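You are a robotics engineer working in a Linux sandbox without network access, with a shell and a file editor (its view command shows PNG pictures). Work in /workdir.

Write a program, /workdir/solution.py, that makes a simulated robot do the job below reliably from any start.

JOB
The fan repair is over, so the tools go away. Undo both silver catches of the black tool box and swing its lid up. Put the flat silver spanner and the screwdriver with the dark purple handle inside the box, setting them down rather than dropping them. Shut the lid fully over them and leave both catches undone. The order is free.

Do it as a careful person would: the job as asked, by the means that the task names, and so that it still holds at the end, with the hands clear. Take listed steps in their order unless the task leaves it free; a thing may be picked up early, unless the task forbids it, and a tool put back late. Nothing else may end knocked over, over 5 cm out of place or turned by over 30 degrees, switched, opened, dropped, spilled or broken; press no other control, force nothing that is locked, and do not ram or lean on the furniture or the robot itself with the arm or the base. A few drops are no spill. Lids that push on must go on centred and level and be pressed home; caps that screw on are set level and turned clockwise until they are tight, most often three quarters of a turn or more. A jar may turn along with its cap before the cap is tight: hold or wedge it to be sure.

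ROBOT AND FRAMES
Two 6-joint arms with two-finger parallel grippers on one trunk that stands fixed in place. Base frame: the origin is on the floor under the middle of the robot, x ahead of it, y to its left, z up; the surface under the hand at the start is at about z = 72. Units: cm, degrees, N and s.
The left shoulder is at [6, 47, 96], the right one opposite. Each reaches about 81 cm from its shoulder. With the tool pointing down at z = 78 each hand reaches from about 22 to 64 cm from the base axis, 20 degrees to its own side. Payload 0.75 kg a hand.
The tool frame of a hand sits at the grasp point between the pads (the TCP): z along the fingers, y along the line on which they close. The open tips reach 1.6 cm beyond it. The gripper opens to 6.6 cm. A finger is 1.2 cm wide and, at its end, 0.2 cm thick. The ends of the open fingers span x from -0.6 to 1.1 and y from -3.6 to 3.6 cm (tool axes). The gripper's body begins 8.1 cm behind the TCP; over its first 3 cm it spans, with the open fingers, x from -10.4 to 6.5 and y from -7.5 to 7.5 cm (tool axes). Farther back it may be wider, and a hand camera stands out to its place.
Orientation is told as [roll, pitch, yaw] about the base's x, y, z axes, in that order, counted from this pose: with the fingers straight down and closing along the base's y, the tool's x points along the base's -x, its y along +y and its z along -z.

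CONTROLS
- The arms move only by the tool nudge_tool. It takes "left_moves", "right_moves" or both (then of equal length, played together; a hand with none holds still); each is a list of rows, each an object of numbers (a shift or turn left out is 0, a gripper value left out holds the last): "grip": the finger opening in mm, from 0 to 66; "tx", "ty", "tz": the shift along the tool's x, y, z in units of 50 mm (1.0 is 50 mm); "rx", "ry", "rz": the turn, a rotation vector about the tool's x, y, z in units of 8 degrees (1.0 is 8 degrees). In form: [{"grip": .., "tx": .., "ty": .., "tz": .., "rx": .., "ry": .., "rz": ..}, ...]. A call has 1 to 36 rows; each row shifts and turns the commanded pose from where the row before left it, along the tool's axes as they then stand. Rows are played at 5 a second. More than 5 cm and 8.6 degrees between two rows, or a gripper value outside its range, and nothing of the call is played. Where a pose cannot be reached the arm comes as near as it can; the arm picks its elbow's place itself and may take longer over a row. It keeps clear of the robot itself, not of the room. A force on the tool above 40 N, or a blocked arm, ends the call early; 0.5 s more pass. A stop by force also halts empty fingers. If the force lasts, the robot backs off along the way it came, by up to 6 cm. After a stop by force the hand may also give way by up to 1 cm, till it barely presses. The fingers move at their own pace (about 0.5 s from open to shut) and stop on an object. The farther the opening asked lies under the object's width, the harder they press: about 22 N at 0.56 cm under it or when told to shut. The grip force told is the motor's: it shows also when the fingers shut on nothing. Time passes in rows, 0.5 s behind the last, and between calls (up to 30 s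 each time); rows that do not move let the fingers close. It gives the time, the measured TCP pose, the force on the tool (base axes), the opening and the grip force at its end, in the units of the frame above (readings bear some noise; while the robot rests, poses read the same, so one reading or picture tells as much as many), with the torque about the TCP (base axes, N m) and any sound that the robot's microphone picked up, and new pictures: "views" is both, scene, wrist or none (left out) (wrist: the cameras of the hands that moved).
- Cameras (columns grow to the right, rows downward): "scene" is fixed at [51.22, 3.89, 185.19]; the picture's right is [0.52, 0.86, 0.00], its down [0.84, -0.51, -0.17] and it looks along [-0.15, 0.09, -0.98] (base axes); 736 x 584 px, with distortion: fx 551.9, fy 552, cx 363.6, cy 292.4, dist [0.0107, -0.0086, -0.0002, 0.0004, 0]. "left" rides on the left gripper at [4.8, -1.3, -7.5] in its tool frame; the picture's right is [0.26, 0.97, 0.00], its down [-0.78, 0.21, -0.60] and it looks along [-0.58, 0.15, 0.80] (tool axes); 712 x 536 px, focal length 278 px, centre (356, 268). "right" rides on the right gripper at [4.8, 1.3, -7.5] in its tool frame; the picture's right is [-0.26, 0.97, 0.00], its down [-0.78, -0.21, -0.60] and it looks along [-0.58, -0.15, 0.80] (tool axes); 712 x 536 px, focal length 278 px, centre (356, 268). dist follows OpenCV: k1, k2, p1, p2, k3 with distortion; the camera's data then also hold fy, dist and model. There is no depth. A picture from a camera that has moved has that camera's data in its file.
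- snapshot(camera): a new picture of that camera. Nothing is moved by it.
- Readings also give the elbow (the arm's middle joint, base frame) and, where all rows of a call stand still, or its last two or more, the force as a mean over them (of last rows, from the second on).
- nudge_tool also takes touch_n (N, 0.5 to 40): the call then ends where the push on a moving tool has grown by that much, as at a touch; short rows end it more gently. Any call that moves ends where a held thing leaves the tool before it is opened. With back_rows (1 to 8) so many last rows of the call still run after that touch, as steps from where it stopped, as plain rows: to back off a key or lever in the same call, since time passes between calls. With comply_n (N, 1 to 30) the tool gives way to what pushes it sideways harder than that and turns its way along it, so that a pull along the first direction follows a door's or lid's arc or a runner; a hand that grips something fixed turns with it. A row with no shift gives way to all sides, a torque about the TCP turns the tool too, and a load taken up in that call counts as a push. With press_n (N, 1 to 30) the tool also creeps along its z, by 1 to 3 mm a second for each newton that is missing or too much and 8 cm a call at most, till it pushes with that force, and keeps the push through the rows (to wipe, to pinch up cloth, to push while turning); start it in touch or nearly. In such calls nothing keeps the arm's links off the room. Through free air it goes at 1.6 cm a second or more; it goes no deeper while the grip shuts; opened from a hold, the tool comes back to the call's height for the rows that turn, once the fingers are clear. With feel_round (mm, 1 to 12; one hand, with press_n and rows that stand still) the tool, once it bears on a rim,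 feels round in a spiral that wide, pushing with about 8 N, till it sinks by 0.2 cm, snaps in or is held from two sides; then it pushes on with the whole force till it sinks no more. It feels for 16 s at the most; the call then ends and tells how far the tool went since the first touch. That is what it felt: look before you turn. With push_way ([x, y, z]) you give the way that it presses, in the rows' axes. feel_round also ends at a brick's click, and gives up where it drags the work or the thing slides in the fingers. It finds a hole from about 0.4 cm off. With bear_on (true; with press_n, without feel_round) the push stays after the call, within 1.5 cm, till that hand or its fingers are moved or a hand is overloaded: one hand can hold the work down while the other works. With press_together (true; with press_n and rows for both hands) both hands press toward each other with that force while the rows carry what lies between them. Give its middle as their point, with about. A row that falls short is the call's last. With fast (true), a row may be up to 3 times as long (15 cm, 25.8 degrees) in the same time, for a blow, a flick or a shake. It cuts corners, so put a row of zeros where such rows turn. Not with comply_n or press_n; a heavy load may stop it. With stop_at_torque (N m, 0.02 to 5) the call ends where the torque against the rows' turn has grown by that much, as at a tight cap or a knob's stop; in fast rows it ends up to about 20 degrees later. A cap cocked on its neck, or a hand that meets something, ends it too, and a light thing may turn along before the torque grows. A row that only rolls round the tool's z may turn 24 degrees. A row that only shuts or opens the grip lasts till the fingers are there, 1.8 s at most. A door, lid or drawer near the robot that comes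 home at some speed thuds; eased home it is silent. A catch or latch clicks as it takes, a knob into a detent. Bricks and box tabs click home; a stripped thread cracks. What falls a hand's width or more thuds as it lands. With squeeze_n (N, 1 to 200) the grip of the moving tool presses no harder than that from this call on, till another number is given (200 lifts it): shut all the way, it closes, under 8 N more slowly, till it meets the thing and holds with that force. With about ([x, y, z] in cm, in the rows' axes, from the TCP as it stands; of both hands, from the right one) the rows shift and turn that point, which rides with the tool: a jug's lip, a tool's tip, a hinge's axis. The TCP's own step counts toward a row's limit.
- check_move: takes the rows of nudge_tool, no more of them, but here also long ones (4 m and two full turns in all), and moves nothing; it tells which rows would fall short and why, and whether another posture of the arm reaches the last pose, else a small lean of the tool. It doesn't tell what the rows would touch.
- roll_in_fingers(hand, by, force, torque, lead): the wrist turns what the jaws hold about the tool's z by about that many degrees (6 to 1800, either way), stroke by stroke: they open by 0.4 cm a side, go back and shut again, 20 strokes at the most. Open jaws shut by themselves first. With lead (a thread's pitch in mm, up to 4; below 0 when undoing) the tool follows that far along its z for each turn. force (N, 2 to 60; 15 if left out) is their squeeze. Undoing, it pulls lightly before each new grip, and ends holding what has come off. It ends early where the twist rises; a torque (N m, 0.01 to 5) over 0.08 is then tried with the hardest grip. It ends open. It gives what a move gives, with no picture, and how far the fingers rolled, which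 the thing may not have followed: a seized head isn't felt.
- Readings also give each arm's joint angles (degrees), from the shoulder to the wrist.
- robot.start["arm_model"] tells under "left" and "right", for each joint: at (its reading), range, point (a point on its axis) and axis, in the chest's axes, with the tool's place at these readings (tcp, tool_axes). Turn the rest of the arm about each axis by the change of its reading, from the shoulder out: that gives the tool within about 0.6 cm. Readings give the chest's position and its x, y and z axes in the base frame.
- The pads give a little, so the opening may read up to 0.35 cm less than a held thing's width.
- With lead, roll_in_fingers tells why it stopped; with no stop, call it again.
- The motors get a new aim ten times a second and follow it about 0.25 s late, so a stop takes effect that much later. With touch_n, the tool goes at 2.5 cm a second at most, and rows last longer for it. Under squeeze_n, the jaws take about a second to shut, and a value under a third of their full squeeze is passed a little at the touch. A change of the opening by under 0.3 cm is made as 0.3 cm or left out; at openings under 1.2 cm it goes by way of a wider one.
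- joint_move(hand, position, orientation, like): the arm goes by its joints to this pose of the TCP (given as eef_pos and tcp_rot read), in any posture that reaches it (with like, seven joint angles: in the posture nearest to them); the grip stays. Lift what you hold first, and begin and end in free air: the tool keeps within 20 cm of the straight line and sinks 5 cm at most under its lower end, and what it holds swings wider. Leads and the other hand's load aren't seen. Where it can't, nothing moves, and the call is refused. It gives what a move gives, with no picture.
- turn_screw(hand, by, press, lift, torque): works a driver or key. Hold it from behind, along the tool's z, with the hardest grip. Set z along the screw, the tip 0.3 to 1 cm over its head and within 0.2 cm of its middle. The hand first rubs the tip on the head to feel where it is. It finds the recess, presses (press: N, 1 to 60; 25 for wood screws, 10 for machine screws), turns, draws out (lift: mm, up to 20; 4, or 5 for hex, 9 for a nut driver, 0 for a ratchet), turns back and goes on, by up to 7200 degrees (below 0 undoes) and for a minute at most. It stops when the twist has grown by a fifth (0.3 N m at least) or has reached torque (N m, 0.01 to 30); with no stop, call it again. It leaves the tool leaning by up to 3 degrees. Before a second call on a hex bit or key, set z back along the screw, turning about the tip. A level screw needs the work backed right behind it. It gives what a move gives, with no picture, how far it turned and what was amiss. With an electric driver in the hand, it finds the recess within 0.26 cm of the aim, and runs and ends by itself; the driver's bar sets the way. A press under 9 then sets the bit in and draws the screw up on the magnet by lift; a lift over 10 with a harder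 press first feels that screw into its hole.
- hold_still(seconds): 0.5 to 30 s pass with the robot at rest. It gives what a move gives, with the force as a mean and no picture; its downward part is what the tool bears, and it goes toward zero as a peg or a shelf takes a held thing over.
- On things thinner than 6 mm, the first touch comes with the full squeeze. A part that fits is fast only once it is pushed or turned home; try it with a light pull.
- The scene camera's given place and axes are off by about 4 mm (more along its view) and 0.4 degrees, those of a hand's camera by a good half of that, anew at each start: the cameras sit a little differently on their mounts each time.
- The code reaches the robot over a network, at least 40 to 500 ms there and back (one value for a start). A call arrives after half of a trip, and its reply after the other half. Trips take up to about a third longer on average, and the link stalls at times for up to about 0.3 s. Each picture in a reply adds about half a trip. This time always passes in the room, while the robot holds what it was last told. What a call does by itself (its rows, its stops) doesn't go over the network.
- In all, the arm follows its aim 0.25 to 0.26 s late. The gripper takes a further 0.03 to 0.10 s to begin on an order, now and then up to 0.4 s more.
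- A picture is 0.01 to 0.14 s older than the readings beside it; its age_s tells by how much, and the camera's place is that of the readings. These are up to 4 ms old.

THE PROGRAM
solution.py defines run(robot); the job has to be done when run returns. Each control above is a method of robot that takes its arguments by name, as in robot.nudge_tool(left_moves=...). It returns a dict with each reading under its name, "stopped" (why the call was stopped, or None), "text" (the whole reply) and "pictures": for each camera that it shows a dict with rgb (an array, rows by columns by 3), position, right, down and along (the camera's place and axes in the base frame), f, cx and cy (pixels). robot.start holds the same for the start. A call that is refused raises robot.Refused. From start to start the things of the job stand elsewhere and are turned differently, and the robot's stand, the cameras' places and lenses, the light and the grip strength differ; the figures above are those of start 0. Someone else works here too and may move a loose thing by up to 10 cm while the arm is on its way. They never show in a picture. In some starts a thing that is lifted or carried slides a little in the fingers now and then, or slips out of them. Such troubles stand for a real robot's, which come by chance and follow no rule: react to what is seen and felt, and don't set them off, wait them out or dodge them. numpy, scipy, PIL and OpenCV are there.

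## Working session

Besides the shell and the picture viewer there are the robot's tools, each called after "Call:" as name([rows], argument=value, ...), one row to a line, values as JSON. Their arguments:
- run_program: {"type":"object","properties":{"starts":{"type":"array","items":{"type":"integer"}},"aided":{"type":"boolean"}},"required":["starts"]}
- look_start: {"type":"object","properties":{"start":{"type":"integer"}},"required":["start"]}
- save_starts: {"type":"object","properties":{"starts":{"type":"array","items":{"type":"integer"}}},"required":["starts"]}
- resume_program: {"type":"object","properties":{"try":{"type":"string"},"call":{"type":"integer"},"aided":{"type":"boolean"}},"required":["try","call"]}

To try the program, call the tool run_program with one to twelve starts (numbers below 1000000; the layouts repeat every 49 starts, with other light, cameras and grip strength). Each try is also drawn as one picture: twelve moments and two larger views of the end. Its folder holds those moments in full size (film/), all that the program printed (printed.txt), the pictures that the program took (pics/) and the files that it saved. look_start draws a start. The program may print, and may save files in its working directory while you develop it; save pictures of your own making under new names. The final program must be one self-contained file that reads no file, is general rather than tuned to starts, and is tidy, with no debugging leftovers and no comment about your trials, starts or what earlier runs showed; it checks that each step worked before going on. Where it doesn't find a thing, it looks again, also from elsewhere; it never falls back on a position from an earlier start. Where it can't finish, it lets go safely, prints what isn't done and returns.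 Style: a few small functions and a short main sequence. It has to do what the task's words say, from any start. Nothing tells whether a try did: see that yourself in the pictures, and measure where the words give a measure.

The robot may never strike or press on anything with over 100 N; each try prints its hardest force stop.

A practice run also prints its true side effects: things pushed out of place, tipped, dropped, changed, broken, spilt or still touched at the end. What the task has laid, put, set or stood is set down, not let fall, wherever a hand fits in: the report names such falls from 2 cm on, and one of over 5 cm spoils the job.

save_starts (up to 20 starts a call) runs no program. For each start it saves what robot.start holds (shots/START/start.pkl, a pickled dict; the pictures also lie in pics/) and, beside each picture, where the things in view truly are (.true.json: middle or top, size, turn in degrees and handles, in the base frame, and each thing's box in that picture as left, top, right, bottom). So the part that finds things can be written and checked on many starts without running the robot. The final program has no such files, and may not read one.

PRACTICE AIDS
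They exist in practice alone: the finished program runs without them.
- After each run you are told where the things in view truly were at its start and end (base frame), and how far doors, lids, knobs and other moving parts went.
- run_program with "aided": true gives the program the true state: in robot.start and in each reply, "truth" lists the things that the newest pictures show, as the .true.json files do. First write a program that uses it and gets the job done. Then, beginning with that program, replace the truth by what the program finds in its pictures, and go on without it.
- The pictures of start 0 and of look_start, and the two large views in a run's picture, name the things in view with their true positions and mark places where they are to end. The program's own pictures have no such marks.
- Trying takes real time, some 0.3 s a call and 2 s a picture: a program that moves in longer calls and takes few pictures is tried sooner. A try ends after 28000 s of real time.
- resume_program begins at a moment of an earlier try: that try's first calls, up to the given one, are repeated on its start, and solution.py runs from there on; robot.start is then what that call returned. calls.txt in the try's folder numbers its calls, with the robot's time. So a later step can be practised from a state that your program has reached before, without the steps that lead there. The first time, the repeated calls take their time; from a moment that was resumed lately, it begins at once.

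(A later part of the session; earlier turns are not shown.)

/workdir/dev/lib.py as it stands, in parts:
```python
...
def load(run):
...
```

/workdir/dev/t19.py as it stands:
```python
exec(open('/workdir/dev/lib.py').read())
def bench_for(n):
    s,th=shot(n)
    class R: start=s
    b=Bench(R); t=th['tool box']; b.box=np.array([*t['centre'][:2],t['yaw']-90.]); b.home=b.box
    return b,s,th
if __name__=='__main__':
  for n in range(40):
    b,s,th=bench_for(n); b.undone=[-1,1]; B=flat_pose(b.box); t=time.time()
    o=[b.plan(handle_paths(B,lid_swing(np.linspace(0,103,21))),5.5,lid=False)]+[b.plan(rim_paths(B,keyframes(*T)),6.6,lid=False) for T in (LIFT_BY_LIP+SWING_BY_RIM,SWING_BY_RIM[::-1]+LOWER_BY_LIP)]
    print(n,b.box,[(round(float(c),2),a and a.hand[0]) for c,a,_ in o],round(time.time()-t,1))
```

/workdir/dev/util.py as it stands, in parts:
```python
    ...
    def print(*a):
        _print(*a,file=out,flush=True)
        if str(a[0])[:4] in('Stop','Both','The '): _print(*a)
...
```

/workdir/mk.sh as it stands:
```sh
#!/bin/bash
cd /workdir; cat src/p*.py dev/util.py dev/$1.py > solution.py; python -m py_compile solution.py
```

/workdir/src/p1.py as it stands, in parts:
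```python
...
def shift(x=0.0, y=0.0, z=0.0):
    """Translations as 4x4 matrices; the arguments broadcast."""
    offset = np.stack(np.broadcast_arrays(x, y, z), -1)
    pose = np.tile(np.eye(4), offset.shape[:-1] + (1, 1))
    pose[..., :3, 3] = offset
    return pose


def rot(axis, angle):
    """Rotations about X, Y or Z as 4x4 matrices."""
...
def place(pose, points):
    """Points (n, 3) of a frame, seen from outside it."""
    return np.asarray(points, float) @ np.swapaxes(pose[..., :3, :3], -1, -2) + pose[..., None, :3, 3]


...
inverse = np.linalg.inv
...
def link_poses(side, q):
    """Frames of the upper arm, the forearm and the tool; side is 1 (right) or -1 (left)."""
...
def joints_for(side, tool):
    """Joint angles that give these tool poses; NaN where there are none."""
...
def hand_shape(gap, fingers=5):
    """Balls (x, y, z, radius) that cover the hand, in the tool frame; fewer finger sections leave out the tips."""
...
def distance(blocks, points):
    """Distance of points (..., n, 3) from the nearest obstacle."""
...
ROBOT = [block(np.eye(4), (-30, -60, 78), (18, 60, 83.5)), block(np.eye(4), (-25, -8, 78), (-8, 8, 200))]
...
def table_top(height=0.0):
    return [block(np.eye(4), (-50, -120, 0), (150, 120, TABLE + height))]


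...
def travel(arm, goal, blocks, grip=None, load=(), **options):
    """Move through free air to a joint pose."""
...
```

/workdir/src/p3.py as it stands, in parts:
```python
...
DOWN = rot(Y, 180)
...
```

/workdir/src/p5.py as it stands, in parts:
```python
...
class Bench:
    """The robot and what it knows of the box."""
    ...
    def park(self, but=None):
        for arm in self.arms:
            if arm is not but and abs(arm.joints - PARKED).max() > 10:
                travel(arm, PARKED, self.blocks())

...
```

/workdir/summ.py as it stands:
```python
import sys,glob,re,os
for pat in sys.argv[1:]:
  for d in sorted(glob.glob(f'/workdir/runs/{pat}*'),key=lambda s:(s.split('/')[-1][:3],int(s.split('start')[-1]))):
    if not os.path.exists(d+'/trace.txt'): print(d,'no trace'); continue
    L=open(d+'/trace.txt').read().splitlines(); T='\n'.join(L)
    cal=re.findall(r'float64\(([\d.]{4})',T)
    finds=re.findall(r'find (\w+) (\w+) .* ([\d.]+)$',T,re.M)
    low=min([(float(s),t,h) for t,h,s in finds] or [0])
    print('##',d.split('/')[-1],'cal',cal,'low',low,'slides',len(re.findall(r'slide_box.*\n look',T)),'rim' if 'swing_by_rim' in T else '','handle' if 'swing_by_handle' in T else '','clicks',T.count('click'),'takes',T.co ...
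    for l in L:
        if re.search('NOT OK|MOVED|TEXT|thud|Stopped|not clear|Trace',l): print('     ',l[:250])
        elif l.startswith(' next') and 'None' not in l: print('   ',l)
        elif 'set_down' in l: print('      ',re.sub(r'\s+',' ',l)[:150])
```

```bash
cd /workdir; python summ.py 034
```

```text
## 034_start0 cal ['0.81'] low (0.37, 'spa', 'r') slides 0 rim  clicks 2 takes 10 sets 5
     next scr l [0 0] 10 -> [42. 26. 72.] -160 0 21s
        set_down l 176.3 err [ 0. -0. -0.] gap 4.41 ner [35.7, 32.0, 72.4] -126.0 t1 ver [43.0, 25.3, 73.3] -162.0 t30 
     next spa l [-10   0] 0 -> [ 26. -10.  72.] -59 -10 6s
        set_down l 337.9 err [-0. -0.3 -0. ] gap 3.27 ner [25.3, -11.0, 72.4] -59.0 t1 ver [43.0, 25.3, 73.3] -162.0 t30 
     next spa r [ 10 180] 0 -> [46.1 -7.9 72.4] -14 10 4s
     next spa r [ 10 180] 0 -> [46.1 -7.9 72.4] -14 10 4s
        set_down r 408.1 err [-0.4 0.5 0.1] gap 3.31 ner [44.5, -7.6, 72.8] -13.0 t1 ver [43.0, 25.3, 73.3] -162.0 t30 
     next scr l [  0 180] 0 -> [26. -2. 72.] 100 0 9s
        set_down l 463.4 err [-0.1 -0. -0.2] gap 4.41 ner [44.5, -7.6, 72.8] -13.0 t1 ver [25.1, -1.5, 73.3] 99.0 t30 
     next scr r [  0 180] 0 -> [ 48.1 -15.4  72.4] -89 10 4s
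        set_down r 517.7 err [0.2 0.1 0.1] gap 4.41 ner [44.5, -7.6, 72.8] -13.0 t1 ver [48.2, -16.2, 73.5] -90.0 t30 
## 034_start4 cal ['0.45'] low (0.46, 'spa', 'r') slides 0 rim  clicks 2 takes 6 sets 3
     next spa l [-10   0] 0 -> [30. -6. 72.] -80 0 4s
        set_down l 280.7 err [0.4 0. 0.1] gap 3.3 ner [29.7, -5.8, 72.4] -80.0 t1 ver [33.6, -0.7, 73.5] -71.0 t0 
     next spa r [-10   0] 0 -> [51.1 -6.6 72.4] -14 10 3s
        set_down r 333.0 err [0.2 0.2 0.1] gap 3.27 ner [51.1, -6.4, 72.8] -14.0 t1 ver [33.6, -0.7, 73.5] -71.0 t0 
     next scr r [ 10 180] 35 -> [ 53.2 -12.6  72.4] -89 10 5s
        set_down r 387.0 err [ 0.1 -0. 0. ] gap 4.39 ner [51.2, -6.4, 72.8] -14.0 t1 ver [53.7, -13.2, 73.6] -90.0 t30 
## 034_start20 cal ['0.51'] low (0.73, 'scr', 'None') slides 0  handle clicks 2 takes 6 sets 3
     next spa l [-30 180] 6 -> [44.  2. 72.] -100 0 9s
        set_down l 169.0 err [ 0.3 -0.3 0.3] gap 3.33 ner [44.7, 2.3, 72.4] -99.0 t1 ver [30.4, -5.6, 73.5] -146.0 t0 
     next spa r [ 20 180] 0 -> [ 58. -50.  72.] 80 0 8s
        set_down r 232.0 err [0.4 0.1 0.1] gap 3.3 ner [59.2, -49.6, 72.4] 82.0 t1 ver [30.4, -5.6, 73.5] -146.0 t0 
     next scr r [  0 180] 0 -> [ 54. -50.  72.] -100 0 10s
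        set_down r 302.6 err [0.1 0. 0. ] gap 4.38 ner [59.2, -49.6, 72.4] 82.0 t1 ver [55.8, -50.3, 73.3] -99.0 t29 
      Stopped: the lid did not follow. Not done: open the lid, put the tools in, shut the lid.
## 034_start24 cal ['0.59'] low (0.79, 'scr', 'None') slides 0   clicks 0 takes 8 sets 0
     next scr l [  0 180] -20 -> [48. 38. 72.] -80 0 23s
     next scr l [-10 180] -25 -> [42. 36. 72.] 100 0 16s
     next scr l [-10   0] -25 -> [42. 38. 72.] 119 0 14s
      TEXT ['left_force: [1.7, -2.0, 5.7]', 'left_grip_force: 0.0', "left hand out of reach, approached as far as the arm can: row 5 (row 5: the arm would meet the robot's body; short by 1.3 cm and 0.0 degrees)"] [ 63.  46.  70.  28.  70. -39.]
         come_down l 237.6 err [ 0.1 -0.1  4.5] gap 4.41 ner [36.5, 30.4, 72.4] -79.0 t1 ver [20.5, -7.4, 73.3] -94.0 t30  NOT OK None
     next scr l [  0 180] -25 -> [48. 38. 72.] 59 0 18s
      TEXT ['left_force: [1.6, -2.7, 5.8]', 'left_grip_force: 0.1', "left hand out of reach, approached as far as the arm can: row 3 (row 3: the arm would meet the robot's body; short by 0.7 cm and 0.0 degrees)"] [ 64.  48.  62.  23.  82. 149.]
         come_down l 272.0 err [-0.3  0.1  6.7] gap 4.44 ner [36.5, 30.4, 72.4] -79.0 t1 ver [20.5, -7.4, 73.3] -94.0 t30  NOT OK None
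     next scr l [0 0] -25 -> [48. 38. 72.] 59 0 16s
      TEXT ['left_force: [1.7, -2.5, 5.0]', 'left_grip_force: 0.0', "left hand out of reach, approached as far as the arm can: row 5 (row 5: the arm would meet the robot's body; short by 1.3 cm and 0.0 degrees)"] [ 65.  52.  57.  22.  83. -33.]
         come_down l 308.4 err [-0.3  0.1  5.2] gap 4.35 ner [36.5, 30.4, 72.4] -79.0 t1 ver [20.5, -7.4, 73.3] -94.0 t30  NOT OK None
     next scr l [  0 180] -25 -> [48. 38. 72.] 59 0 15s
      TEXT ['left_force: [1.9, -1.3, 4.9]', 'left_grip_force: 0.0', "left hand out of reach, approached as far as the arm can: row 3 (row 3: the arm would meet the robot's body; short by 0.4 cm and 0.0 degrees)"] [ 65.  49.  60.  23.  82. 149.]
         come_down l 343.6 err [-0.2 -0.   6.2] gap 4.41 ner [36.5, 30.4, 72.4] -79.0 t1 ver [20.5, -7.4, 73.3] -94.0 t30  NOT OK None
     next scr l [-10   0] -25 -> [42. 38. 72.] 119 0 14s
      TEXT ['left_force: [2.1, -2.4, 5.0]', 'left_grip_force: 0.0', "left hand out of reach, approached as far as the arm can: row 5 (row 5: the arm would meet the robot's body; short by 1.4 cm and 0.0 degrees)"] [ 63.  47.  70.  28.  70. -40.]
         come_down l 376.5 err [ 0.  -0.1  4.3] gap 4.41 ner [36.5, 30.4, 72.4] -79.0 t1 ver [20.5, -7.4, 73.3] -94.0 t30  NOT OK None
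     next scr l [  0 180] -25 -> [48. 38. 72.] 59 0 14s
      TEXT ['left_force: [1.6, -2.6, 4.2]', 'left_grip_force: 0.0', "left hand out of reach, approached as far as the arm can: row 5 (row 5: the arm would meet the robot's body; short by 1.5 cm and 0.0 degrees)"] [ 64.  51.  61.  23.  80. 148.]
         come_down l 411.6 err [0.  0.  4.7] gap 4.38 ner [36.5, 30.4, 72.4] -79.0 t1 ver [20.5, -7.4, 73.3] -94.0 t30  NOT OK None
     next scr l [0 0] -25 -> [48. 38. 72.] 59 0 15s
      TEXT ['left_force: [2.0, -3.3, 5.0]', 'left_grip_force: 0.1', "left hand out of reach, approached as far as the arm can: row 5 (row 5: the arm would meet the robot's body; short by 0.8 cm and 0.0 degrees)"] [ 65.  53.  57.  22.  83. -33.]
         come_down l 446.5 err [-0.1  0.2  4.6] gap 4.44 ner [36.5, 30.4, 72.4] -79.0 t1 ver [20.5, -7.4, 73.3] -94.0 t30  NOT OK None
     next scr l [-10 180] -25 -> [42. 36. 72.] 100 0 14s
      TEXT ['left_force: [-0.2, 1.9, 4.9]', 'left_grip_force: 0.2', "left hand out of reach, approached as far as the arm can: row 3 (row 3: the arm would meet the robot's body; short by 1.0 cm and 0.0 degrees)"] [ 63.  41.  75.  29.  69. 144.]
         come_down l 480.3 err [-0.1  0.2  7.1] gap 4.41 ner [36.5, 30.4, 72.4] -79.0 t1 ver [20.5, -7.4, 73.3] -94.0 t30  NOT OK None
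     next scr l [-10   0] -25 -> [42. 38. 72.] 119 0 16s
     next scr l [-10   0] -25 -> [46. 36. 72.] 80 0 16s
     next scr l [  0 180] -25 -> [48. 38. 72.] 59 0 14s
     next scr l [0 0] -25 -> [48. 38. 72.] 59 0 12s
      TEXT ['left_force: [1.8, -2.1, 5.4]', 'left_grip_force: 0.0', "left hand out of reach, approached as far as the arm can: row 4 (row 4: the arm would meet the robot's body; short by 0.8 cm and 0.0 degrees)"] [ 65.  52.  57.  22.  84. -33.]
         come_down l 626.1 err [-0.1  0.3  5. ] gap 4.38 ner [36.5, 30.4, 72.4] -79.0 t1 ver [20.5, -7.4, 73.3] -94.0 t30  NOT OK None
     next scr l [-10 180] -25 -> [42. 36. 72.] 100 0 10s
      TEXT ['left_force: [2.2, -1.5, 5.4]', 'left_grip_force: 0.0', "left hand out of reach, approached as far as the arm can: row 3 (row 3: the arm would meet the robot's body; short by 0.6 cm and 0.0 degrees)"] [ 63.  42.  74.  29.  69. 143.]
         come_down l 655.9 err [0.  0.  6.6] gap 4.44 ner [36.5, 30.4, 72.4] -79.0 t1 ver [20.5, -7.4, 73.3] -94.0 t30  NOT OK None
     next scr l [-10   0] -25 -> [42. 38. 72.] 119 0 16s
      TEXT ['left_force: [-0.3, -1.4, 4.6]', 'left_grip_force: 0.0', "left hand out of reach, approached as far as the arm can: row 5 (row 5: the arm would meet the robot's body; short by 0.3 cm and 0.0 degrees)"] [ 63.  45.  72.  29.  68. -38.]
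         come_down l 691.9 err [-0.1  0.   4.3] gap 4.44 ner [36.5, 30.4, 72.4] -79.0 t1 ver [20.5, -7.4, 73.3] -94.0 t30  NOT OK None
     next scr l [  0 180] -25 -> [46. 38. 72.] 80 0 15s
      TEXT ['left_force: [1.5, -2.8, 5.4]', 'left_grip_force: 0.0', "left hand out of reach, approached as far as the arm can: row 4 (row 4: the arm would meet the robot's body; short by 0.7 cm and 0.0 degrees)"] [ 64.  49.  62.  23.  81. 149.]
         come_down l 727.8 err [-0.2  0.   5.8] gap 4.47 ner [36.5, 30.4, 72.4] -79.0 t1 ver [20.5, -7.4, 73.3] -94.0 t30  NOT OK None
     next scr l [0 0] -25 -> [46. 38. 72.] -100 0 14s
     next scr l [-10 180] -25 -> [42. 36. 72.] 100 0 15s
      TEXT ['left_force: [2.1, -1.4, 5.4]', 'left_grip_force: 0.1', "left hand out of reach, approached as far as the arm can: row 3 (row 3: the arm would meet the robot's body; short by 1.2 cm and 0.0 degrees)"] [ 63.  41.  74.  29.  69. 144.]
         come_down l 797.4 err [-0.1  0.2  7.3] gap 4.41 ner [36.5, 30.4, 72.4] -79.0 t1 ver [20.5, -7.4, 73.3] -94.0 t30  NOT OK None
     next scr l [0 0] -25 -> [46. 38. 72.] -100 0 11s
     next scr l [  0 180] -25 -> [48. 38. 72.] 59 0 11s
     next scr l [  0 180] -25 -> [48. 38. 72.] 59 0 12s
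     next scr l [-10   0] -25 -> [42. 38. 72.] 119 0 11s
      TEXT ['left_force: [0.1, -2.6, -8.8]', 'left_grip_force: 25.9'] [ 63.  39.  62.  26.  82. -34.]
         go_up l 940.7 err [ 0.7 -0.5  4.4] gap 0.0 l 0.0 r 0.0 lid -0.0 box [44.7, -4.5, 78.1] 90.0 t0  NOT OK None
     next scr l [-10   0] -25 -> [42. 38. 72.] 119 0 10s
      TEXT ['left_force: [1.8, -2.0, 5.6]', 'left_grip_force: 0.1', "left hand out of reach, approached as far as the arm can: row 5 (row 5: the arm would meet the robot's body; short by 1.4 cm and 0.0 degrees)"] [ 63.  46.  70.  29.  70. -40.]
         come_down l 968.2 err [-0.   0.1  4.6] gap 4.38 ner [36.5, 30.4, 72.4] -79.0 t1 ver [20.5, -7.4, 73.3] -94.0 t30  NOT OK None
      Stopped: the screwdriver could not be carried. Not done: clear the tools out of the way, undo the catches, open the lid, put the tools in, shut the lid.
## 034_start26 cal ['0.61'] low (0.73, 'scr', 'None') slides 3  handle clicks 2 takes 4 sets 2
     next scr r [30  0] 0 -> [30.  8. 72.] -100 0 17s
        set_down r 186.2 err [0.2 0.4 0.2] gap 4.38 ner [41.3, 23.0, 72.4] -147.0 t1 ver [29.0, 8.1, 73.3] -102.0 t30 
      MOVED tool box [ 47.8 -19.1  78.1] [ 39.5 -19.3  78.1] slide_box 299.4
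      MOVED tool box [ 37.7 -19.2  78.1] [ 46.6 -19.1  78.1] slide_box 401.5
     next scr r [ 20 180] 10 -> [ 44.8 -21.2  72.4] -125 -20 7s
        set_down r 547.2 err [-0.2 0.4 0.3] gap 4.26 ner [41.3, 23.0, 72.4] -147.0 t1 ver [44.4, -22.0, 73.8] -126.0 t21 
      Stopped: the spanner is out of reach. Not done: put the tools in, shut the lid.
## 034_start35 cal ['0.53'] low (0.67, 'scr', 'None') slides 0 rim  clicks 2 takes 10 sets 4
     next scr r [  0 180] 30 -> [ 32. -22.  72.] -80 0 24s
        set_down r 177.1 err [ 0. 0.1 -0. ] gap 4.42 ner [33.4, 27.1, 72.4] 45.0 t1 ver [32.4, -22.3, 73.3] -80.0 t30 
     next spa l [  0 180] 0 -> [34. 10. 72.] -100 0 9s
     next spa l [ 10 180] 0 -> [34. 10. 72.] -120 0 5s
        set_down l 383.8 err [-0. 0. -0.1] gap 3.26 ner [34.0, 9.7, 72.4] -119.0 t1 ver [32.4, -22.3, 73.3] -80.0 t30 
     next spa r [ 20 180] 0 -> [ 51.9 -13.2  72.4] -30 20 4s
        set_down r 435.9 err [0.2 0.4 0.1] gap 3.26 ner [52.9, -12.9, 72.8] -30.0 t1 ver [32.4, -22.3, 73.3] -80.0 t30 
     next scr r [  0 180] 0 -> [ 52.8 -22.2  72.4] -90 0 3s
        set_down r 485.8 err [0.2 0.1 0. ] gap 4.38 ner [52.9, -12.9, 72.8] -30.0 t1 ver [53.1, -22.4, 73.5] -90.0 t28 
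```

```bash
cd /workdir; cut -c1-230 runs/034_start20/trace.txt | tail -40; echo; cut -c1-200 runs/034_start26/trace.txt | grep -v "^   " | tail -50
```

```text
 find scr r [ 30.4  -5.2 213. ] 1.11
   come_down r 277.7 err [-0.   0.1  0.3] gap 4.44 ner [59.2, -49.6, 72.4] 82.0 t1 ver [30.4, -5.6, 73.5] -146.0 t0  
   take_up r 279.1 err [-0.1  0.1 -0. ] gap 4.38 ner [59.2, -49.6, 72.4] 82.0 t1 ver [30.4, -5.6, 73.5] -146.0 t0  
   take_up r 280.6 err [-0.1  0.  -0. ] gap 2.49 ner [59.2, -49.6, 72.4] 82.0 t1 ver [30.2, -5.4, 73.5] -146.0 t1  
   come_down r 300.1 err [ 0.3 -0.   0.6] gap 2.49 ner [59.2, -49.6, 72.4] 82.0 t1 ver [55.0, -50.2, 73.4] -99.0 t1  
   set_down r 302.6 err [0.1 0.  0. ] gap 4.38 ner [59.2, -49.6, 72.4] 82.0 t1 ver [55.8, -50.3, 73.3] -99.0 t29  
 find scr r [ 54.8 -49.9 261. ] 1.27
 find scr None [ 55.1 -49.9 261. ] 0.74
 next scr None 4s
saved s2 t 312.4
== clear the tools out of the way [ 42.04 -26.35 -54.88]
   undo_catch r 332.8 err [ 0.2 -0.2  0.1] gap 0.0 l 99.9 r 0.0 lid -0.0 box [42.6, -26.5, 78.1] 36.0 t0 heard: click 
   undo_catch r 334.4 err [ 0.2 -0.2 -0.1] gap 0.0 l 99.9 r 0.0 lid -0.0 box [42.6, -26.5, 78.1] 36.0 t0  
   undo_catch r 358.2 err [ 0.  -0.1 -0.2] gap 0.0 l 99.9 r 100.0 lid -0.0 box [42.6, -26.5, 78.1] 36.0 t0 heard: click 
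   undo_catch r 359.8 err [ 0.2 -0.1  0.2] gap 0.0 l 99.9 r 100.0 lid -0.0 box [42.6, -26.5, 78.1] 36.0 t0  
saved s3 t 364.8
== undo the catches [ 42.04 -26.35 -54.84]
 find spa None [ 59.  -49.3  81. ] 0.77
 next spa None 5s
 find scr None [ 55.1 -49.9 261. ] 0.73
 next scr None 4s
   swing_by_handle r 388.9 err [-0.1 -0.  -0. ] gap 2.16 l 100.0 r 100.0 lid -0.0 box [42.6, -26.5, 78.1] 36.0 t0  
   swing_by_handle r 396.5 err [ 0.1 -0.4 -0.4] gap 2.19 l 100.0 r 100.0 lid 12.5 box [42.6, -26.5, 78.1] 36.0 t0  
   swing_by_handle r 404.1 err [ 0.1 -0.1 -0.1] gap 2.19 l 100.0 r 100.0 lid 84.6 box [42.6, -26.5, 78.1] 36.0 t0  
   swing_by_handle r 407.0 err [ 0.   0.  -0.2] gap 2.19 l 100.0 r 100.0 lid 103.4 box [42.6, -26.5, 78.1] 36.0 t0  
   swing_by_handle r 408.5 err [-0.2  0.1 -0.2] gap 5.46 l 100.0 r 100.0 lid 104.8 box [42.6, -26.5, 78.1] 36.0 t0  
 look [ 42.3  -27.09 -54.66] 0 [0.71, 0.67]
   swing_by_handle r 437.4 err [0.1 0.1 0.3] gap 0.0 l 100.0 r 100.0 lid 105.0 box [42.6, -26.5, 78.1] 36.0 t0  
   swing_by_handle r 438.8 err [0.  0.1 0.3] gap 5.46 l 100.0 r 100.0 lid 105.0 box [42.6, -26.5, 78.1] 36.0 t0  
 look [ 43.96 -25.86 -55.27] 0 [0.69, 0.66]
 look [ 42.3  -27.07 -54.64] 0 [0.7, 0.68]
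   swing_by_handle r 468.3 err [ 0.2 -0.   0.2] gap 0.0 l 100.0 r 100.0 lid 105.0 box [42.6, -26.5, 78.1] 36.0 t0  
   swing_by_handle r 469.8 err [ 0.2 -0.   0.3] gap 5.52 l 100.0 r 100.0 lid 105.0 box [42.6, -26.5, 78.1] 36.0 t0  
 look [ 43.95 -25.87 -54.89] 0 [0.7, 0.67]
 look [ 42.29 -27.08 -54.74] 0 [0.71, 0.67]
   swing_by_handle r 500.6 err [-0.2  0.   0. ] gap 0.0 l 100.0 r 100.0 lid 105.0 box [42.6, -26.5, 78.1] 36.0 t0  
   swing_by_handle r 502.1 err [-0.2  0.   0. ] gap 5.52 l 100.0 r 100.0 lid 105.0 box [42.6, -26.5, 78.1] 36.0 t0  
Stopped: the lid did not follow. Not done: open the lid, put the tools in, shut the lid.
   withdraw l 505.5 err [-0.5 -0.   0.1] gap 6.6 l 100.0 r 100.0 lid 105.0 box [42.6, -26.5, 78.1] 36.0 t0  
   withdraw r 508.4 err [-0.  -0.1  0. ] gap 5.52 l 100.0 r 100.0 lid 105.0 box [42.6, -26.5, 78.1] 36.0 t0  

cal 20 (array([ 48.99, -18.78, 176.29]), np.float64(0.6134316887019773)) [array([-0.1,  0.2,  0. , -0. , -1.2,  1.2]), array([-0.6,  0.2, -0.1,  2.3, -1.7,  0.9])]
saved s0 t 112.5
== find the box [ 48.99 -18.78  -3.71]
 find spa None [41.7 23.5 33. ] 1.11
 find scr None [ 27.1 -15.   66. ] 0.79
saved s1 t 112.5
== find the tools [ 48.98 -18.79  -3.7 ]
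 find spa None [41.7 23.5 33. ] 1.11
 next spa None 9s
 find scr None [ 27.1 -15.   66. ] 0.78
 next scr r [30  0] 0 -> [30.  8. 72.] -100 0 17s
 find scr r [ 27.1 -15.   66. ] 1.3
 find scr r [ 29.6   8.6 261. ] 1.41
 find scr None [ 29.6   8.5 261. ] 0.79
 next scr None 4s
saved s2 t 200.8
== clear the tools out of the way [ 48.98 -18.79  -3.69]
 look [ 48.13 -18.73  -7.39] 0 [0.88, 0.28]
MOVED tool box [ 47.8 -19.1  78.1] [ 39.5 -19.3  78.1] slide_box 299.4
 look [ 38.15 -18.97 -30.3 ] 0 [0.8, 0.33]
MOVED tool box [ 37.7 -19.2  78.1] [ 46.6 -19.1  78.1] slide_box 401.5
 look [ 48.28 -18.73  -5.96] 0 [0.87, 0.27]
saved s3 t 412.0
== undo the catches [ 48.28 -18.73  -5.96]
 find spa None [41.7 23.5 33. ] 1.11
 next spa None 8s
 find scr None [ 29.6   8.5 261. ] 0.78
 next scr None 4s
saved s4 t 478.1
== open the lid [ 48.09 -18.54  -5.61]
 find spa None [41.7 23.5 33. ] 1.11
 find scr None [ 29.6   8.5 261. ] 0.73
 next scr r [ 20 180] 10 -> [ 44.8 -21.2  72.4] -125 -20 7s
 find scr r [ 29.4   8.6 258. ] 1.05
 find scr r [ 45.7 -21.3 234. ] 1.21
 find spa None [41.7 23.5 33. ] 1.11
 find spa None [41.7 23.5 33. ] 1.11
 next spa None 6s
 look [ 47.69 -18.64  -5.53] 105 [0.67, 0.77]
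 find spa None [41.7 23.5 33. ] 1.12
 find spa None [41.7 23.5 33. ] 1.11
Stopped: the spanner is out of reach. Not done: put the tools in, shut the lid.
```

View /workdir/runs/034_start20/film.png

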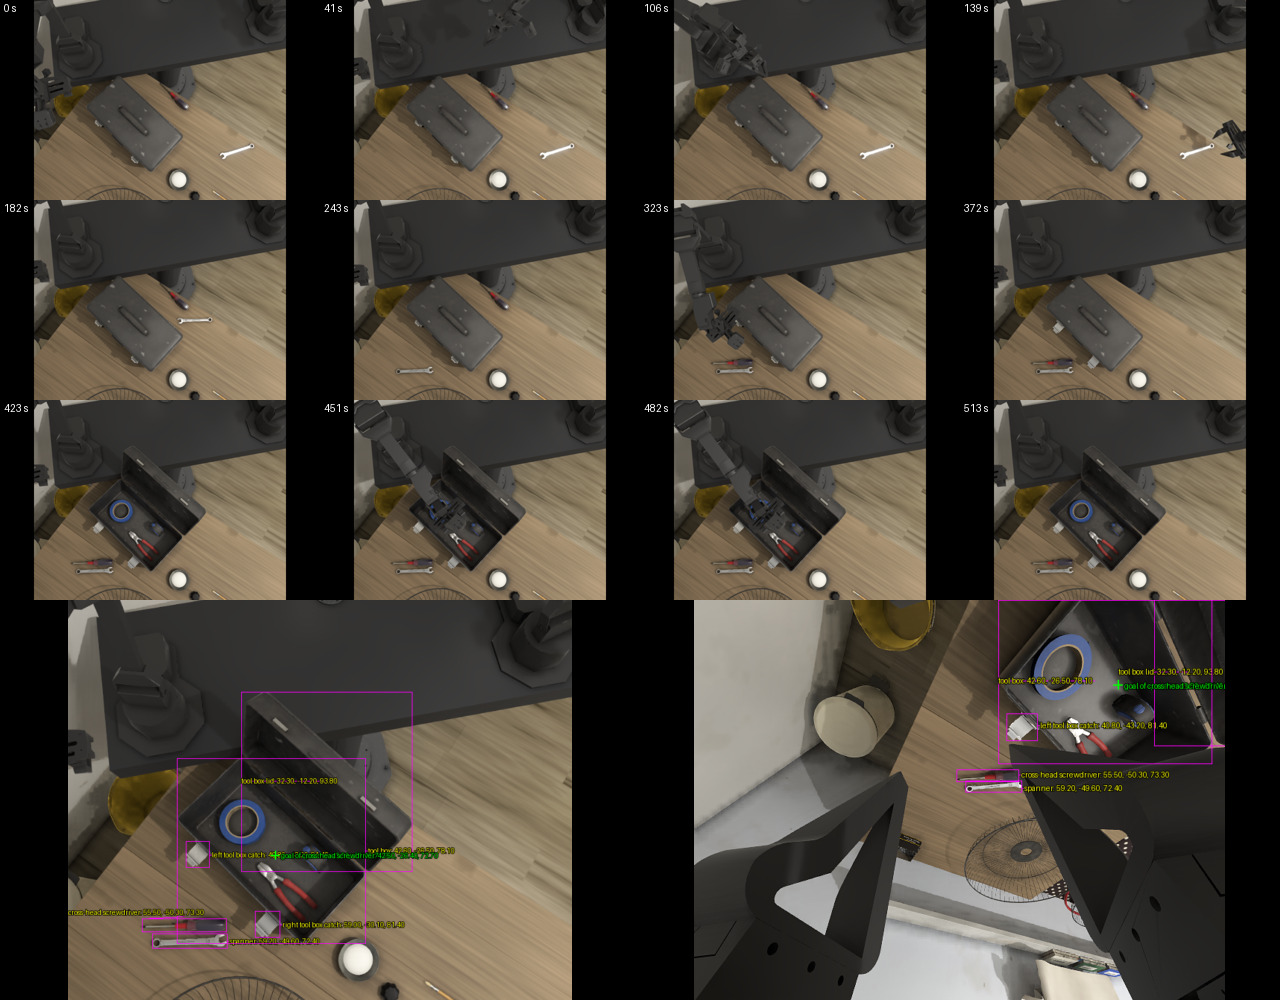

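```bash
cd /workdir; cut -c1-230 runs/034_start24/trace.txt | head -32
```

```text
cal 20 (array([ 44.29,  -4.15, 179.94]), np.float64(0.5951136176100216)) [array([-2.9, -0.6,  0.5,  7.2,  1.7, -1. ]), array([ 0.4,  0.6,  0.1, -0.7,  0.6, -0.4])]
saved s0 t 117.4
== find the box [44.29 -4.15 -0.06]
 find spa None [ 36.3  30.8 279. ] 1.16
 find scr None [ 21.4  -6.6 264. ] 0.79
saved s1 t 117.4
== find the tools [44.28 -4.14 -0.28]
 find spa None [ 36.3  30.8 279. ] 1.16
 next spa None 5s
 find scr None [ 21.4  -6.6 264. ] 0.79
 next scr l [  0 180] -20 -> [48. 38. 72.] -80 0 23s
 find scr l [ 21.4  -7.1 264. ] 1.02
   come_down l 162.1 err [0.2 0.  1.9] gap 4.41 ner [36.5, 30.4, 72.4] -79.0 t1 ver [21.6, -7.4, 73.5] -93.0 t0  
   take_up l 163.3 err [-0.2  0.4  0.4] gap 4.41 ner [36.5, 30.4, 72.4] -79.0 t1 ver [21.6, -7.4, 73.5] -93.0 t0  
   take_up l 164.8 err [-0.1  0.5  0.4] gap 0.0 ner [36.5, 30.4, 72.4] -79.0 t1 ver [20.5, -7.4, 73.3] -94.0 t30  
 find scr None [ 20.4  -6.5 267. ] 0.98
 next scr l [-10 180] -25 -> [42. 36. 72.] 100 0 16s
 find scr l [ 20.4  -7.2 270. ] 1.27
 find scr None [ 20.4  -6.5 267. ] 0.97
 next scr l [-10   0] -25 -> [42. 38. 72.] 119 0 14s
 find scr l [ 20.3  -7.2 267. ] 1.34
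TEXT ['left_force: [1.7, -2.0, 5.7]', 'left_grip_force: 0.0', "left hand out of reach, approached as far as the arm can: row 5 (row 5: the arm would meet the robot's body; short by 1.3 cm and 0.0 degrees)"] [ 63.  46.  70.  28.  7
   come_down l 237.6 err [ 0.1 -0.1  4.5] gap 4.41 ner [36.5, 30.4, 72.4] -79.0 t1 ver [20.5, -7.4, 73.3] -94.0 t30  NOT OK None
 find scr None [ 20.4  -6.5 267. ] 0.98
 next scr l [  0 180] -25 -> [48. 38. 72.] 59 0 18s
 find scr l [ 20.4  -7.  270. ] 1.18
TEXT ['left_force: [1.6, -2.7, 5.8]', 'left_grip_force: 0.1', "left hand out of reach, approached as far as the arm can: row 3 (row 3: the arm would meet the robot's body; short by 0.7 cm and 0.0 degrees)"] [ 64.  48.  62.  23.  8
   come_down l 272.0 err [-0.3  0.1  6.7] gap 4.44 ner [36.5, 30.4, 72.4] -79.0 t1 ver [20.5, -7.4, 73.3] -94.0 t30  NOT OK None
 find scr None [ 20.4  -6.5 267. ] 0.97
 next scr l [0 0] -25 -> [48. 38. 72.] 59 0 16s
 find scr l [ 20.3  -7.2 267. ] 1.42
TEXT ['left_force: [1.7, -2.5, 5.0]', 'left_grip_force: 0.0', "left hand out of reach, approached as far as the arm can: row 5 (row 5: the arm would meet the robot's body; short by 1.3 cm and 0.0 degrees)"] [ 65.  52.  57.  22.  8
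```

View /workdir/runs/034_start24/film.png

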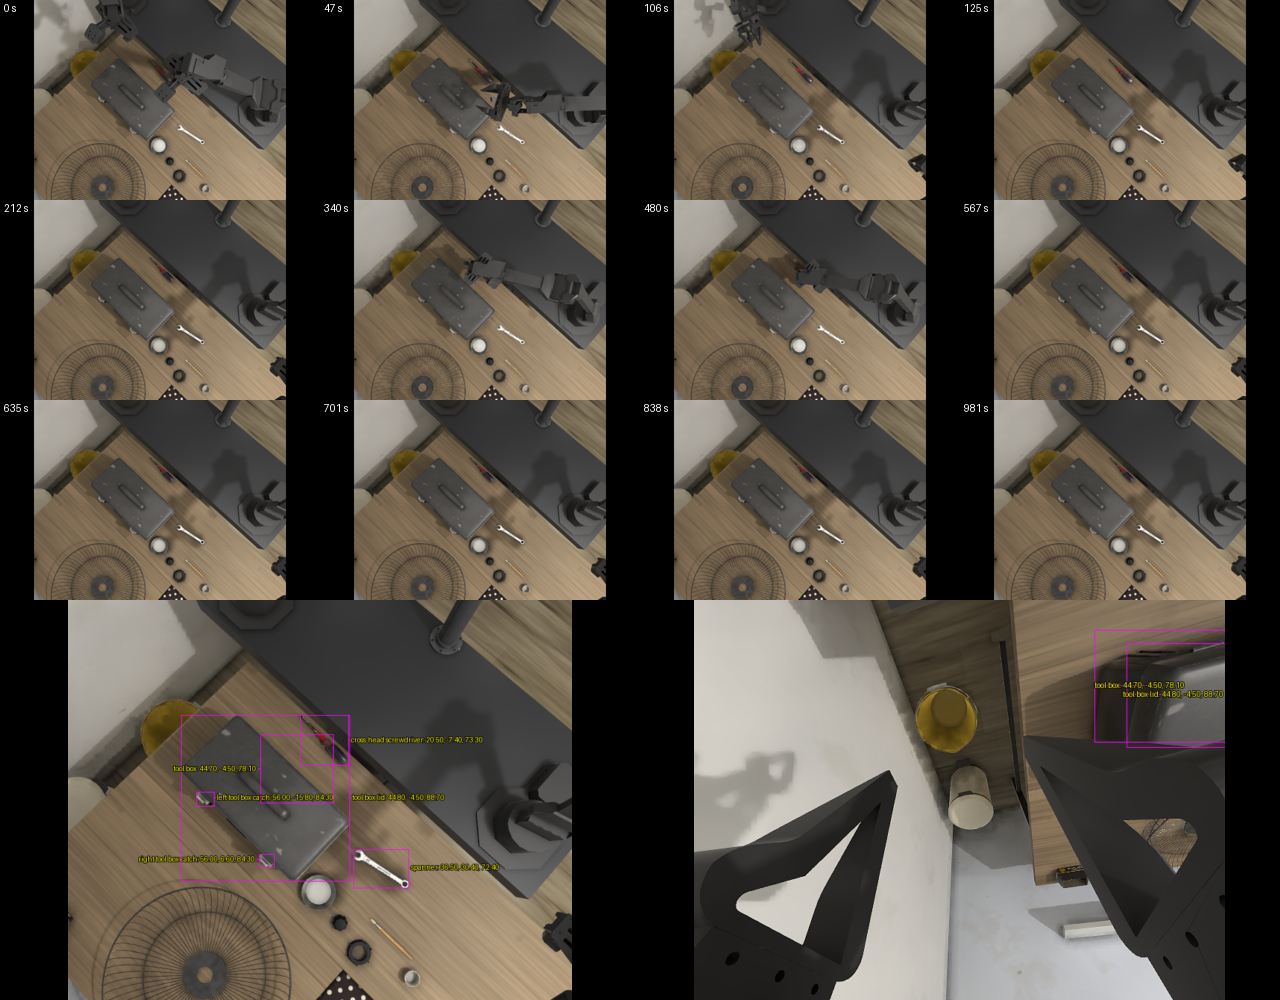

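```bash
cd /workdir; sed -n 1,5p runs/034_start24/calls.txt; grep -n "16[0-4]\.[0-9]" runs/034_start24/calls.txt | cut -c1-250; cat > dev/e30.py <<'E'
import re
def rows_to(cur, poses, grip):
    rows=[]
    for p in poses:
        s=inverse(cur)@p; cur=p
        rows.append(dict(zip(("tx","ty","tz","rx","ry","rz","grip"),np.r_[s[:3,3]/5,Rotation.from_matrix(s[:3,:3]).as_rotvec(degrees=True)/8,grip].tolist())))
    return rows
def run(robot):
    b=Bench(robot); b.park(); arm=b.arms[0]; out=[]; n=0
    for yaw in (90,-90,0,45):
        top=shift(28,10,100)@rot(Z,yaw)@DOWN
        travel(arm,joints_for(-1,top),ROBOT+table_top(20))
        cur=link_poses(-1,arm.reading)[2]
        for grip in (0,44,66):
          for roll in (0,20,35):
            for z in (73.3,78,82,86):
                if grip==66 and (roll or z>74): continue
                R=rot(Y,roll)@rot(Z,yaw)@DOWN
                xs=np.r_[30-0.7*np.arange(32)]
                poses=[shift(30,10,95)@R]+[shift(x,10,z)@R for x in xs]
                r=robot.check_move(left_moves=rows_to(cur,poses,grip))
                if n<2: print(r['text'][:1500]); print(list(r))
                n+=1
                m=re.search(r'rows? (\d+)[^\n]*',r['text'])
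                out.append((yaw,grip,roll,z,r['text']))
    pickle.dump(out,open('guard.pkl','wb'))
E
./mk.sh e30
```

```text
1 5.2 s nudge_tool
2 9.4 s nudge_tool
3 9.6 s snapshot
4 14.7 s nudge_tool
5 18.6 s nudge_tool
39:39 160.7 s nudge_tool
40:40 162.1 s nudge_tool
41:41 163.3 s nudge_tool
42:42 164.8 s nudge_tool
```

Call:
run_program(starts=[24], aided=true)

```text
start 24: the program ran to its end; ended at 41 s after 106 calls; force stops 0; side effects: none; picture: runs/035_start24/film.png
truly, at the start (base frame, cm): left tool box catch middle [56.0, -15.8, 84.3], turned to 0.0 degrees (shut 0.0, open 100.0); right tool box catch middle [56.0, 6.6, 84.3], turned to 0.0 degrees (shut 0.0, open 100.0); tool box lid middle [44.8, -4.5, 88.7], turned to -0.0 degrees (shut 0.0, open 105.0); spanner middle [36.5, 30.4, 72.4], turned -79.0 degrees; tool box middle [44.7, -4.5, 78.1], turned 90.0 degrees; cross-head screwdriver middle [21.6, -7.4, 73.5], turned -93.0 degrees
truly, at the end (base frame, cm): left tool box catch middle [56.0, -15.8, 84.3], turned to 0.0 degrees (shut 0.0, open 100.0); right tool box catch middle [56.0, 6.6, 84.3], turned to 0.0 degrees (shut 0.0, open 100.0); tool box lid middle [44.8, -4.5, 88.7], turned to -0.0 degrees (shut 0.0, open 105.0); spanner middle [36.5, 30.4, 72.4], turned -79.0 degrees; tool box middle [44.7, -4.5, 78.1], turned 90.0 degrees; cross-head screwdriver middle [21.6, -7.4, 73.5], turned -93.0 degrees; steel parts dish middle [53.0, 22.0, 73.3], turned -90.0 degrees; spinner nut middle [55.0, 32.0, 73.3], turned -90.0 degrees
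truly, parts that move: left tool box catch turns from 0 (shut) to 100 (open) degrees: 0 at the start, 0 to 0 on the way, 0 at the end; right tool box catch turns from 0 (shut) to 100 (open) degrees: 0 at the start, 0 to 0 on the way, 0 at the end; tool box lid turns from 0 (shut) to 105 (open) degrees: -0 at the start, -0 to -0 on the way, -0 at the end
left hand would fall short: row 10, 11, 12, 13, 14, 15, 16, 17, 18, 19, 20, 21, 22, 23, 24, 25, 26, 27, 28, 29, 30, 31, 32, 33 (row 10: the arm would meet the robot's body; short by 0.8 cm and 0.0 degrees; no clear posture reaches the last pose from here)
['stopped', 'text', 'left hand would fall short', 'truth', 'pictures']
left hand would fall short: row 12, 13, 14, 15, 16, 17, 18, 19, 20, 21, 22, 23, 24, 25, 26, 27, 28, 29, 30, 31, 32, 33 (row 12: the arm would meet the robot's body; short by 0.6 cm and 0.0 degrees; no clear posture reaches the last pose from here)
['stopped', 'text', 'left hand would fall short', 'truth', 'pictures']
```

```bash
cd /workdir; cat > /tmp/g.py <<'E'
import pickle,re,numpy as np
out=pickle.load(open('runs/035_start24/guard.pkl','rb'))
T={}
for yaw,grip,roll,z,t in out:
    m=re.search(r"\(row (\d+): ([^;]*); short by ([\d.]+)",t)
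    if not m: T.setdefault((yaw,grip,roll),[]).append('   -  '); continue
    k=int(m[1]); x=30-0.7*(k-2)
    T.setdefault((yaw,grip,roll),[]).append('%5.1f%s'%(x+float(m[3]),'b' if 'body' in m[2] else '?')+'(%.1f)'%float(m[3]))
for k,v in T.items(): print(k,*v)
print(set(re.findall(r"\(row \d+: ([^;]*);",' '.join(o[4] for o in out))))
E
python /tmp/g.py
cat > /tmp/h.py <<'E'
exec(open('/workdir/dev/t19.py').read().split("if __name__")[0])
for n in range(40):
    b,s,th=bench_for(n); o=[]
    for k in ('cross-head screwdriver','spanner'):
        t=th[k]; o.append('%5.1f %5.1f %5.0f'%(*t['centre'][:2],t['yaw']))
    print(n,b.box.round(0),*o,sep=' | ')
E
python /tmp/h.py
```

```text
(90, 0, 0)  25.2b(0.8)  23.6b(0.6)  22.3b(0.7)    -  
(90, 0, 20)  22.4b(0.8)  22.0b(1.1)  21.6b(0.7)  14.7b(0.8)
(90, 0, 35)  20.8b(0.6)  21.6b(0.7)  21.6b(0.7)  15.9b(0.6)
(90, 44, 0)  25.2b(0.8)  23.6b(0.6)  22.3b(0.7)    -  
(90, 44, 20)  22.4b(0.8)  22.0b(1.1)  21.6b(0.7)  14.7b(0.8)
(90, 44, 35)  20.8b(0.6)  21.6b(0.7)  21.6b(0.7)  15.9b(0.6)
(90, 66, 0)  25.2b(0.8)
(-90, 0, 0)  25.2b(0.8)  23.6b(0.6)  22.3b(0.7)    -  
(-90, 0, 20)  22.3b(0.7)  22.0b(1.1)  21.6b(0.7)  13.9b(0.7)
(-90, 0, 35)  20.8b(0.6)  21.6b(0.7)  21.6b(0.7)  15.8b(0.5)
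(-90, 44, 0)  25.2b(0.8)  23.6b(0.6)  22.3b(0.7)    -  
(-90, 44, 20)  22.3b(0.7)  22.0b(1.1)  21.6b(0.7)  13.9b(0.7)
(-90, 44, 35)  20.8b(0.6)  21.6b(0.7)  21.6b(0.7)  15.8b(0.5)
(-90, 66, 0)  25.2b(0.8)
(0, 0, 0)  23.7b(0.7)  19.5b(0.7)  18.5b(0.4)    -  
(0, 0, 20)  18.4b(1.0)  18.7b(0.6)  18.8b(0.7)    -  
(0, 0, 35)  17.6b(0.9)  19.0b(0.9)  19.0b(0.9)    -  
(0, 44, 0)  23.7b(0.7)  19.5b(0.7)  18.5b(0.4)    -  
(0, 44, 20)  18.4b(1.0)  18.7b(0.6)  18.8b(0.7)    -  
(0, 44, 35)  17.6b(0.9)  19.0b(0.9)  19.0b(0.9)    -  
(0, 66, 0)  23.7b(0.7)
(45, 0, 0)  23.7b(0.7)  23.2b(0.9)  21.3b(0.4)    -  
(45, 0, 20)  21.9b(1.0)  21.5b(0.6)  21.3b(1.1)    -  
(45, 0, 35)  20.5b(0.3)  21.2b(1.0)  20.8b(0.6)    -  
(45, 44, 0)  23.7b(0.7)  23.2b(0.9)  21.3b(0.4)    -  
(45, 44, 20)  21.9b(1.0)  21.5b(0.6)  21.3b(1.1)    -  
(45, 44, 35)  20.5b(0.3)  21.2b(1.0)  20.8b(0.6)    -  
(45, 66, 0)  23.7b(0.7)
{"the arm would meet the robot's body"}
0 | [  46.  -10. -180.] |  27.9  -8.3   -88 |  35.7  32.0  -126
1 | [  46.   -6. -186.] |  31.8  26.3   113 |  33.3  44.8   156
2 | [  46.   -5. -180.] |  31.7   2.9   -89 |  29.5  29.8   149
3 | [  46.   -7. -182.] |  25.9   4.2    72 |  30.4  31.4  -147
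4 | [  51.   -5. -180.] |  33.6  -0.7   -71 |  39.8  20.7    -7
5 | [  50.   -9. -176.] |  30.0   9.3  -103 |  38.6  30.8   -32
6 | [47. -8.  4.] |  25.4   2.3   -85 |  28.7  28.6    39
7 | [  46.  -17. -177.] |  28.0  11.4  -163 |  33.5  31.8    29
8 | [  52.   -3. -171.] |  31.1  17.3   100 |  36.1  35.6   152
9 | [  51.   -5. -180.] |  32.0   1.0  -120 |  37.3  29.7   128
10 | [  51.  -13. -183.] |  30.8  -8.3  -118 |  32.4  26.3    -5
11 | [  51.   -5. -180.] |  30.0  -2.7  -138 |  24.9  20.3   -91
12 | [46. -5.  6.] |  27.4   3.9   107 |  25.7  26.4   -95
13 | [  51.   -5. -180.] |  32.1  12.5  -114 |  37.6  35.2   -24
14 | [  47.   -5. -181.] |  32.8  -0.7   -94 |  32.4  37.3   -89
15 | [  48.  -10. -181.] |  28.1 -15.6  -119 |  30.7  24.9   130
16 | [48. -2. 11.] |  28.1  12.4    84 |  28.7  36.6  -128
17 | [  56.   -5. -180.] |  39.0  -6.5  -113 |  38.2  25.3   -43
18 | [  51.   -5. -180.] |  30.1   5.5    37 |  31.6  30.7   151
19 | [  51.    0. -180.] |  33.8   6.3   -71 |  42.2  35.3    97
20 | [ 43. -26. -54.] |  30.4  -5.6  -146 |  63.1  18.9   -83
21 | [  56.    0. -180.] |  29.3  17.4   -92 |  38.6  36.3    -8
22 | [  51.   -6. -180.] |  28.6  -3.5   117 |  43.1  27.4  -132
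23 | [  54.  -12. -174.] |  30.5 -16.3  -104 |  48.3  21.0   146
24 | [45. -4.  0.] |  21.6  -7.4   -93 |  36.5  30.4   -79
25 | [  56.   -8. -181.] |  31.5   7.5   108 |  41.8  22.0    94
26 | [ 49. -19.  -4.] |  26.7 -14.8    67 |  41.3  23.0  -147
27 | [  47.  -10. -183.] |  25.4  -2.1   -97 |  36.4  22.5     0
28 | [  51.    0. -180.] |  28.6  16.5   -42 |  38.3  32.8   -18
29 | [47.  4. -9.] |  25.0  17.6    86 |  43.5  42.4   103
30 | [  56.    0. -180.] |  36.0   6.3    72 |  46.7  40.9   104
31 | [  48.   -2. -191.] |  27.3  25.0    74 |  33.2  43.0  -170
32 | [  49.    2. -168.] |  26.5  27.9    68 |  35.0  55.1  -113
33 | [  52.  -11. -173.] |  35.0  -3.9   -90 |  50.8  26.7   -98
34 | [  46.   -2. -183.] |  30.0  11.1   -90 |  28.0  30.0   134
35 | [  52.  -14. -181.] |  36.9  -8.1   -89 |  33.4  27.1    45
36 | [  56.    0. -180.] |  34.1   3.9    75 |  33.5  25.2    89
37 | [  51.   -5. -180.] |  32.3  -2.4   -73 |  28.4  38.1   -92
38 | [  46.   -1. -182.] |  27.1  -2.8  -108 |  42.0  26.6    -2
39 | [  56.    0. -180.] |  36.2  12.4   102 |  37.2  40.0    92
```

```bash
cd /workdir; cat dev/t19.py | head -30; cat > /tmp/g2.py <<'E'
exec(open('/workdir/dev/t19.py').read().split("if __name__")[0])
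import re
out=pickle.load(open('runs/035_start24/guard.pkl','rb')); sh=hand_shape(6.6)
for yaw,grip,roll,z,t in out:
    m=re.search(r"\(row (\d+): ([^;]*); short by ([\d.]+)",t)
    if not m or grip: continue
    x=30-0.7*(int(m[1])-2)+float(m[3]); P=shift(x,10,z)@rot(Y,roll)@rot(Z,yaw)@DOWN
    d=distance(ROBOT,place(P,sh[:,:3]))-sh[:,3]
    print(yaw,roll,z,round(x,1),'room %.2f'%d.min(),sh[d.argmin()])
E
python /tmp/g2.py
```

```text
exec(open('/workdir/dev/lib.py').read())
def bench_for(n):
    s,th=shot(n)
    class R: start=s
    b=Bench(R); t=th['tool box']; b.box=np.array([*t['centre'][:2],t['yaw']-90.]); b.home=b.box
    return b,s,th
if __name__=='__main__':
  for n in range(40):
    b,s,th=bench_for(n); b.undone=[-1,1]; B=flat_pose(b.box); t=time.time()
    o=[b.plan(handle_paths(B,lid_swing(np.linspace(0,103,21))),5.5,lid=False)]+[b.plan(rim_paths(B,keyframes(*T)),6.6,lid=False) for T in (LIFT_BY_LIP+SWING_BY_RIM,SWING_BY_RIM[::-1]+LOWER_BY_LIP)]
    print(n,b.box,[(round(float(c),2),a and a.hand[0]) for c,a,_ in o],round(time.time()-t,1))
90 0 73.3 25.2 room -0.50 [-1.2  5.9 -9.8  1.8]
90 0 78 23.6 room -0.10 [-1.6  4.5 -4.4  1.2]
90 0 82 22.3 room -0.35 [-0.9  4.1 -1.9  0.8]
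90 20 73.3 22.4 room 0.48 [-1.6  4.5 -4.4  1.2]
90 20 78 22.0 room -0.00 [-0.9  4.1 -1.9  0.8]
90 20 82 21.6 room -0.31 [-0.5  3.7  0.1  0.4]
90 20 86 14.7 room -0.19 [-0.25 -3.45  1.45  0.15]
90 35 73.3 20.8 room 0.15 [-0.9  4.1 -1.9  0.8]
90 35 78 21.6 room -0.21 [-0.25  3.45  1.45  0.15]
90 35 82 21.6 room -0.21 [-0.25  3.45  1.45  0.15]
90 35 86 15.9 room -0.26 [-0.25 -3.45  1.45  0.15]
-90 0 73.3 25.2 room -0.50 [-1.2 -5.9 -9.8  1.8]
-90 0 78 23.6 room -0.10 [-1.6 -4.5 -4.4  1.2]
-90 0 82 22.3 room -0.35 [-0.9 -4.1 -1.9  0.8]
-90 20 73.3 22.3 room 0.38 [-1.6 -4.5 -4.4  1.2]
-90 20 78 22.0 room -0.00 [-0.9 -4.1 -1.9  0.8]
-90 20 82 21.6 room -0.31 [-0.5 -3.7  0.1  0.4]
-90 20 86 13.9 room -0.19 [-0.25  3.45  1.45  0.15]
-90 35 73.3 20.8 room 0.15 [-0.9 -4.1 -1.9  0.8]
-90 35 78 21.6 room -0.21 [-0.25 -3.45  1.45  0.15]
-90 35 82 21.6 room -0.21 [-0.25 -3.45  1.45  0.15]
-90 35 86 15.8 room -0.36 [-0.25  3.45  1.45  0.15]
0 0 73.3 23.7 room -1.30 [ 5.  0. -8.  2.]
0 0 78 19.5 room -1.70 [ 2.  -4.5 -4.4  1.2]
0 0 82 18.5 room -0.80 [ 0.9 -3.7  0.1  0.4]
0 20 73.3 18.4 room -2.97 [ 5.  0. -8.  2.]
0 20 78 18.7 room -0.87 [ 2.  -4.5 -4.4  1.2]
0 20 82 18.8 room -0.48 [ 0.9 -3.7  0.1  0.4]
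0 35 73.3 17.6 room -1.91 [ 5.  0. -8.  2.]
0 35 78 19.0 room -0.19 [ 0.9 -3.7  0.1  0.4]
0 35 82 19.0 room -0.51 [ 0.65 -3.45  1.45  0.15]
45 0 73.3 23.7 room -1.12 [ 1.2  5.9 -9.8  1.8]
45 0 78 23.2 room -0.60 [ 2.   4.5 -4.4  1.2]
45 0 82 21.3 room -0.40 [ 1.3  4.1 -1.9  0.8]
45 20 73.3 21.9 room -0.11 [ 2.   4.5 -4.4  1.2]
45 20 78 21.5 room -0.48 [ 2.   4.5 -4.4  1.2]
45 20 82 21.3 room -0.19 [0.9 3.7 0.1 0.4]
45 35 73.3 20.5 room 0.06 [ 2.   4.5 -4.4  1.2]
45 35 78 21.2 room -0.16 [0.65 3.45 1.45 0.15]
45 35 82 20.8 room -0.56 [0.65 3.45 1.45 0.15]
```

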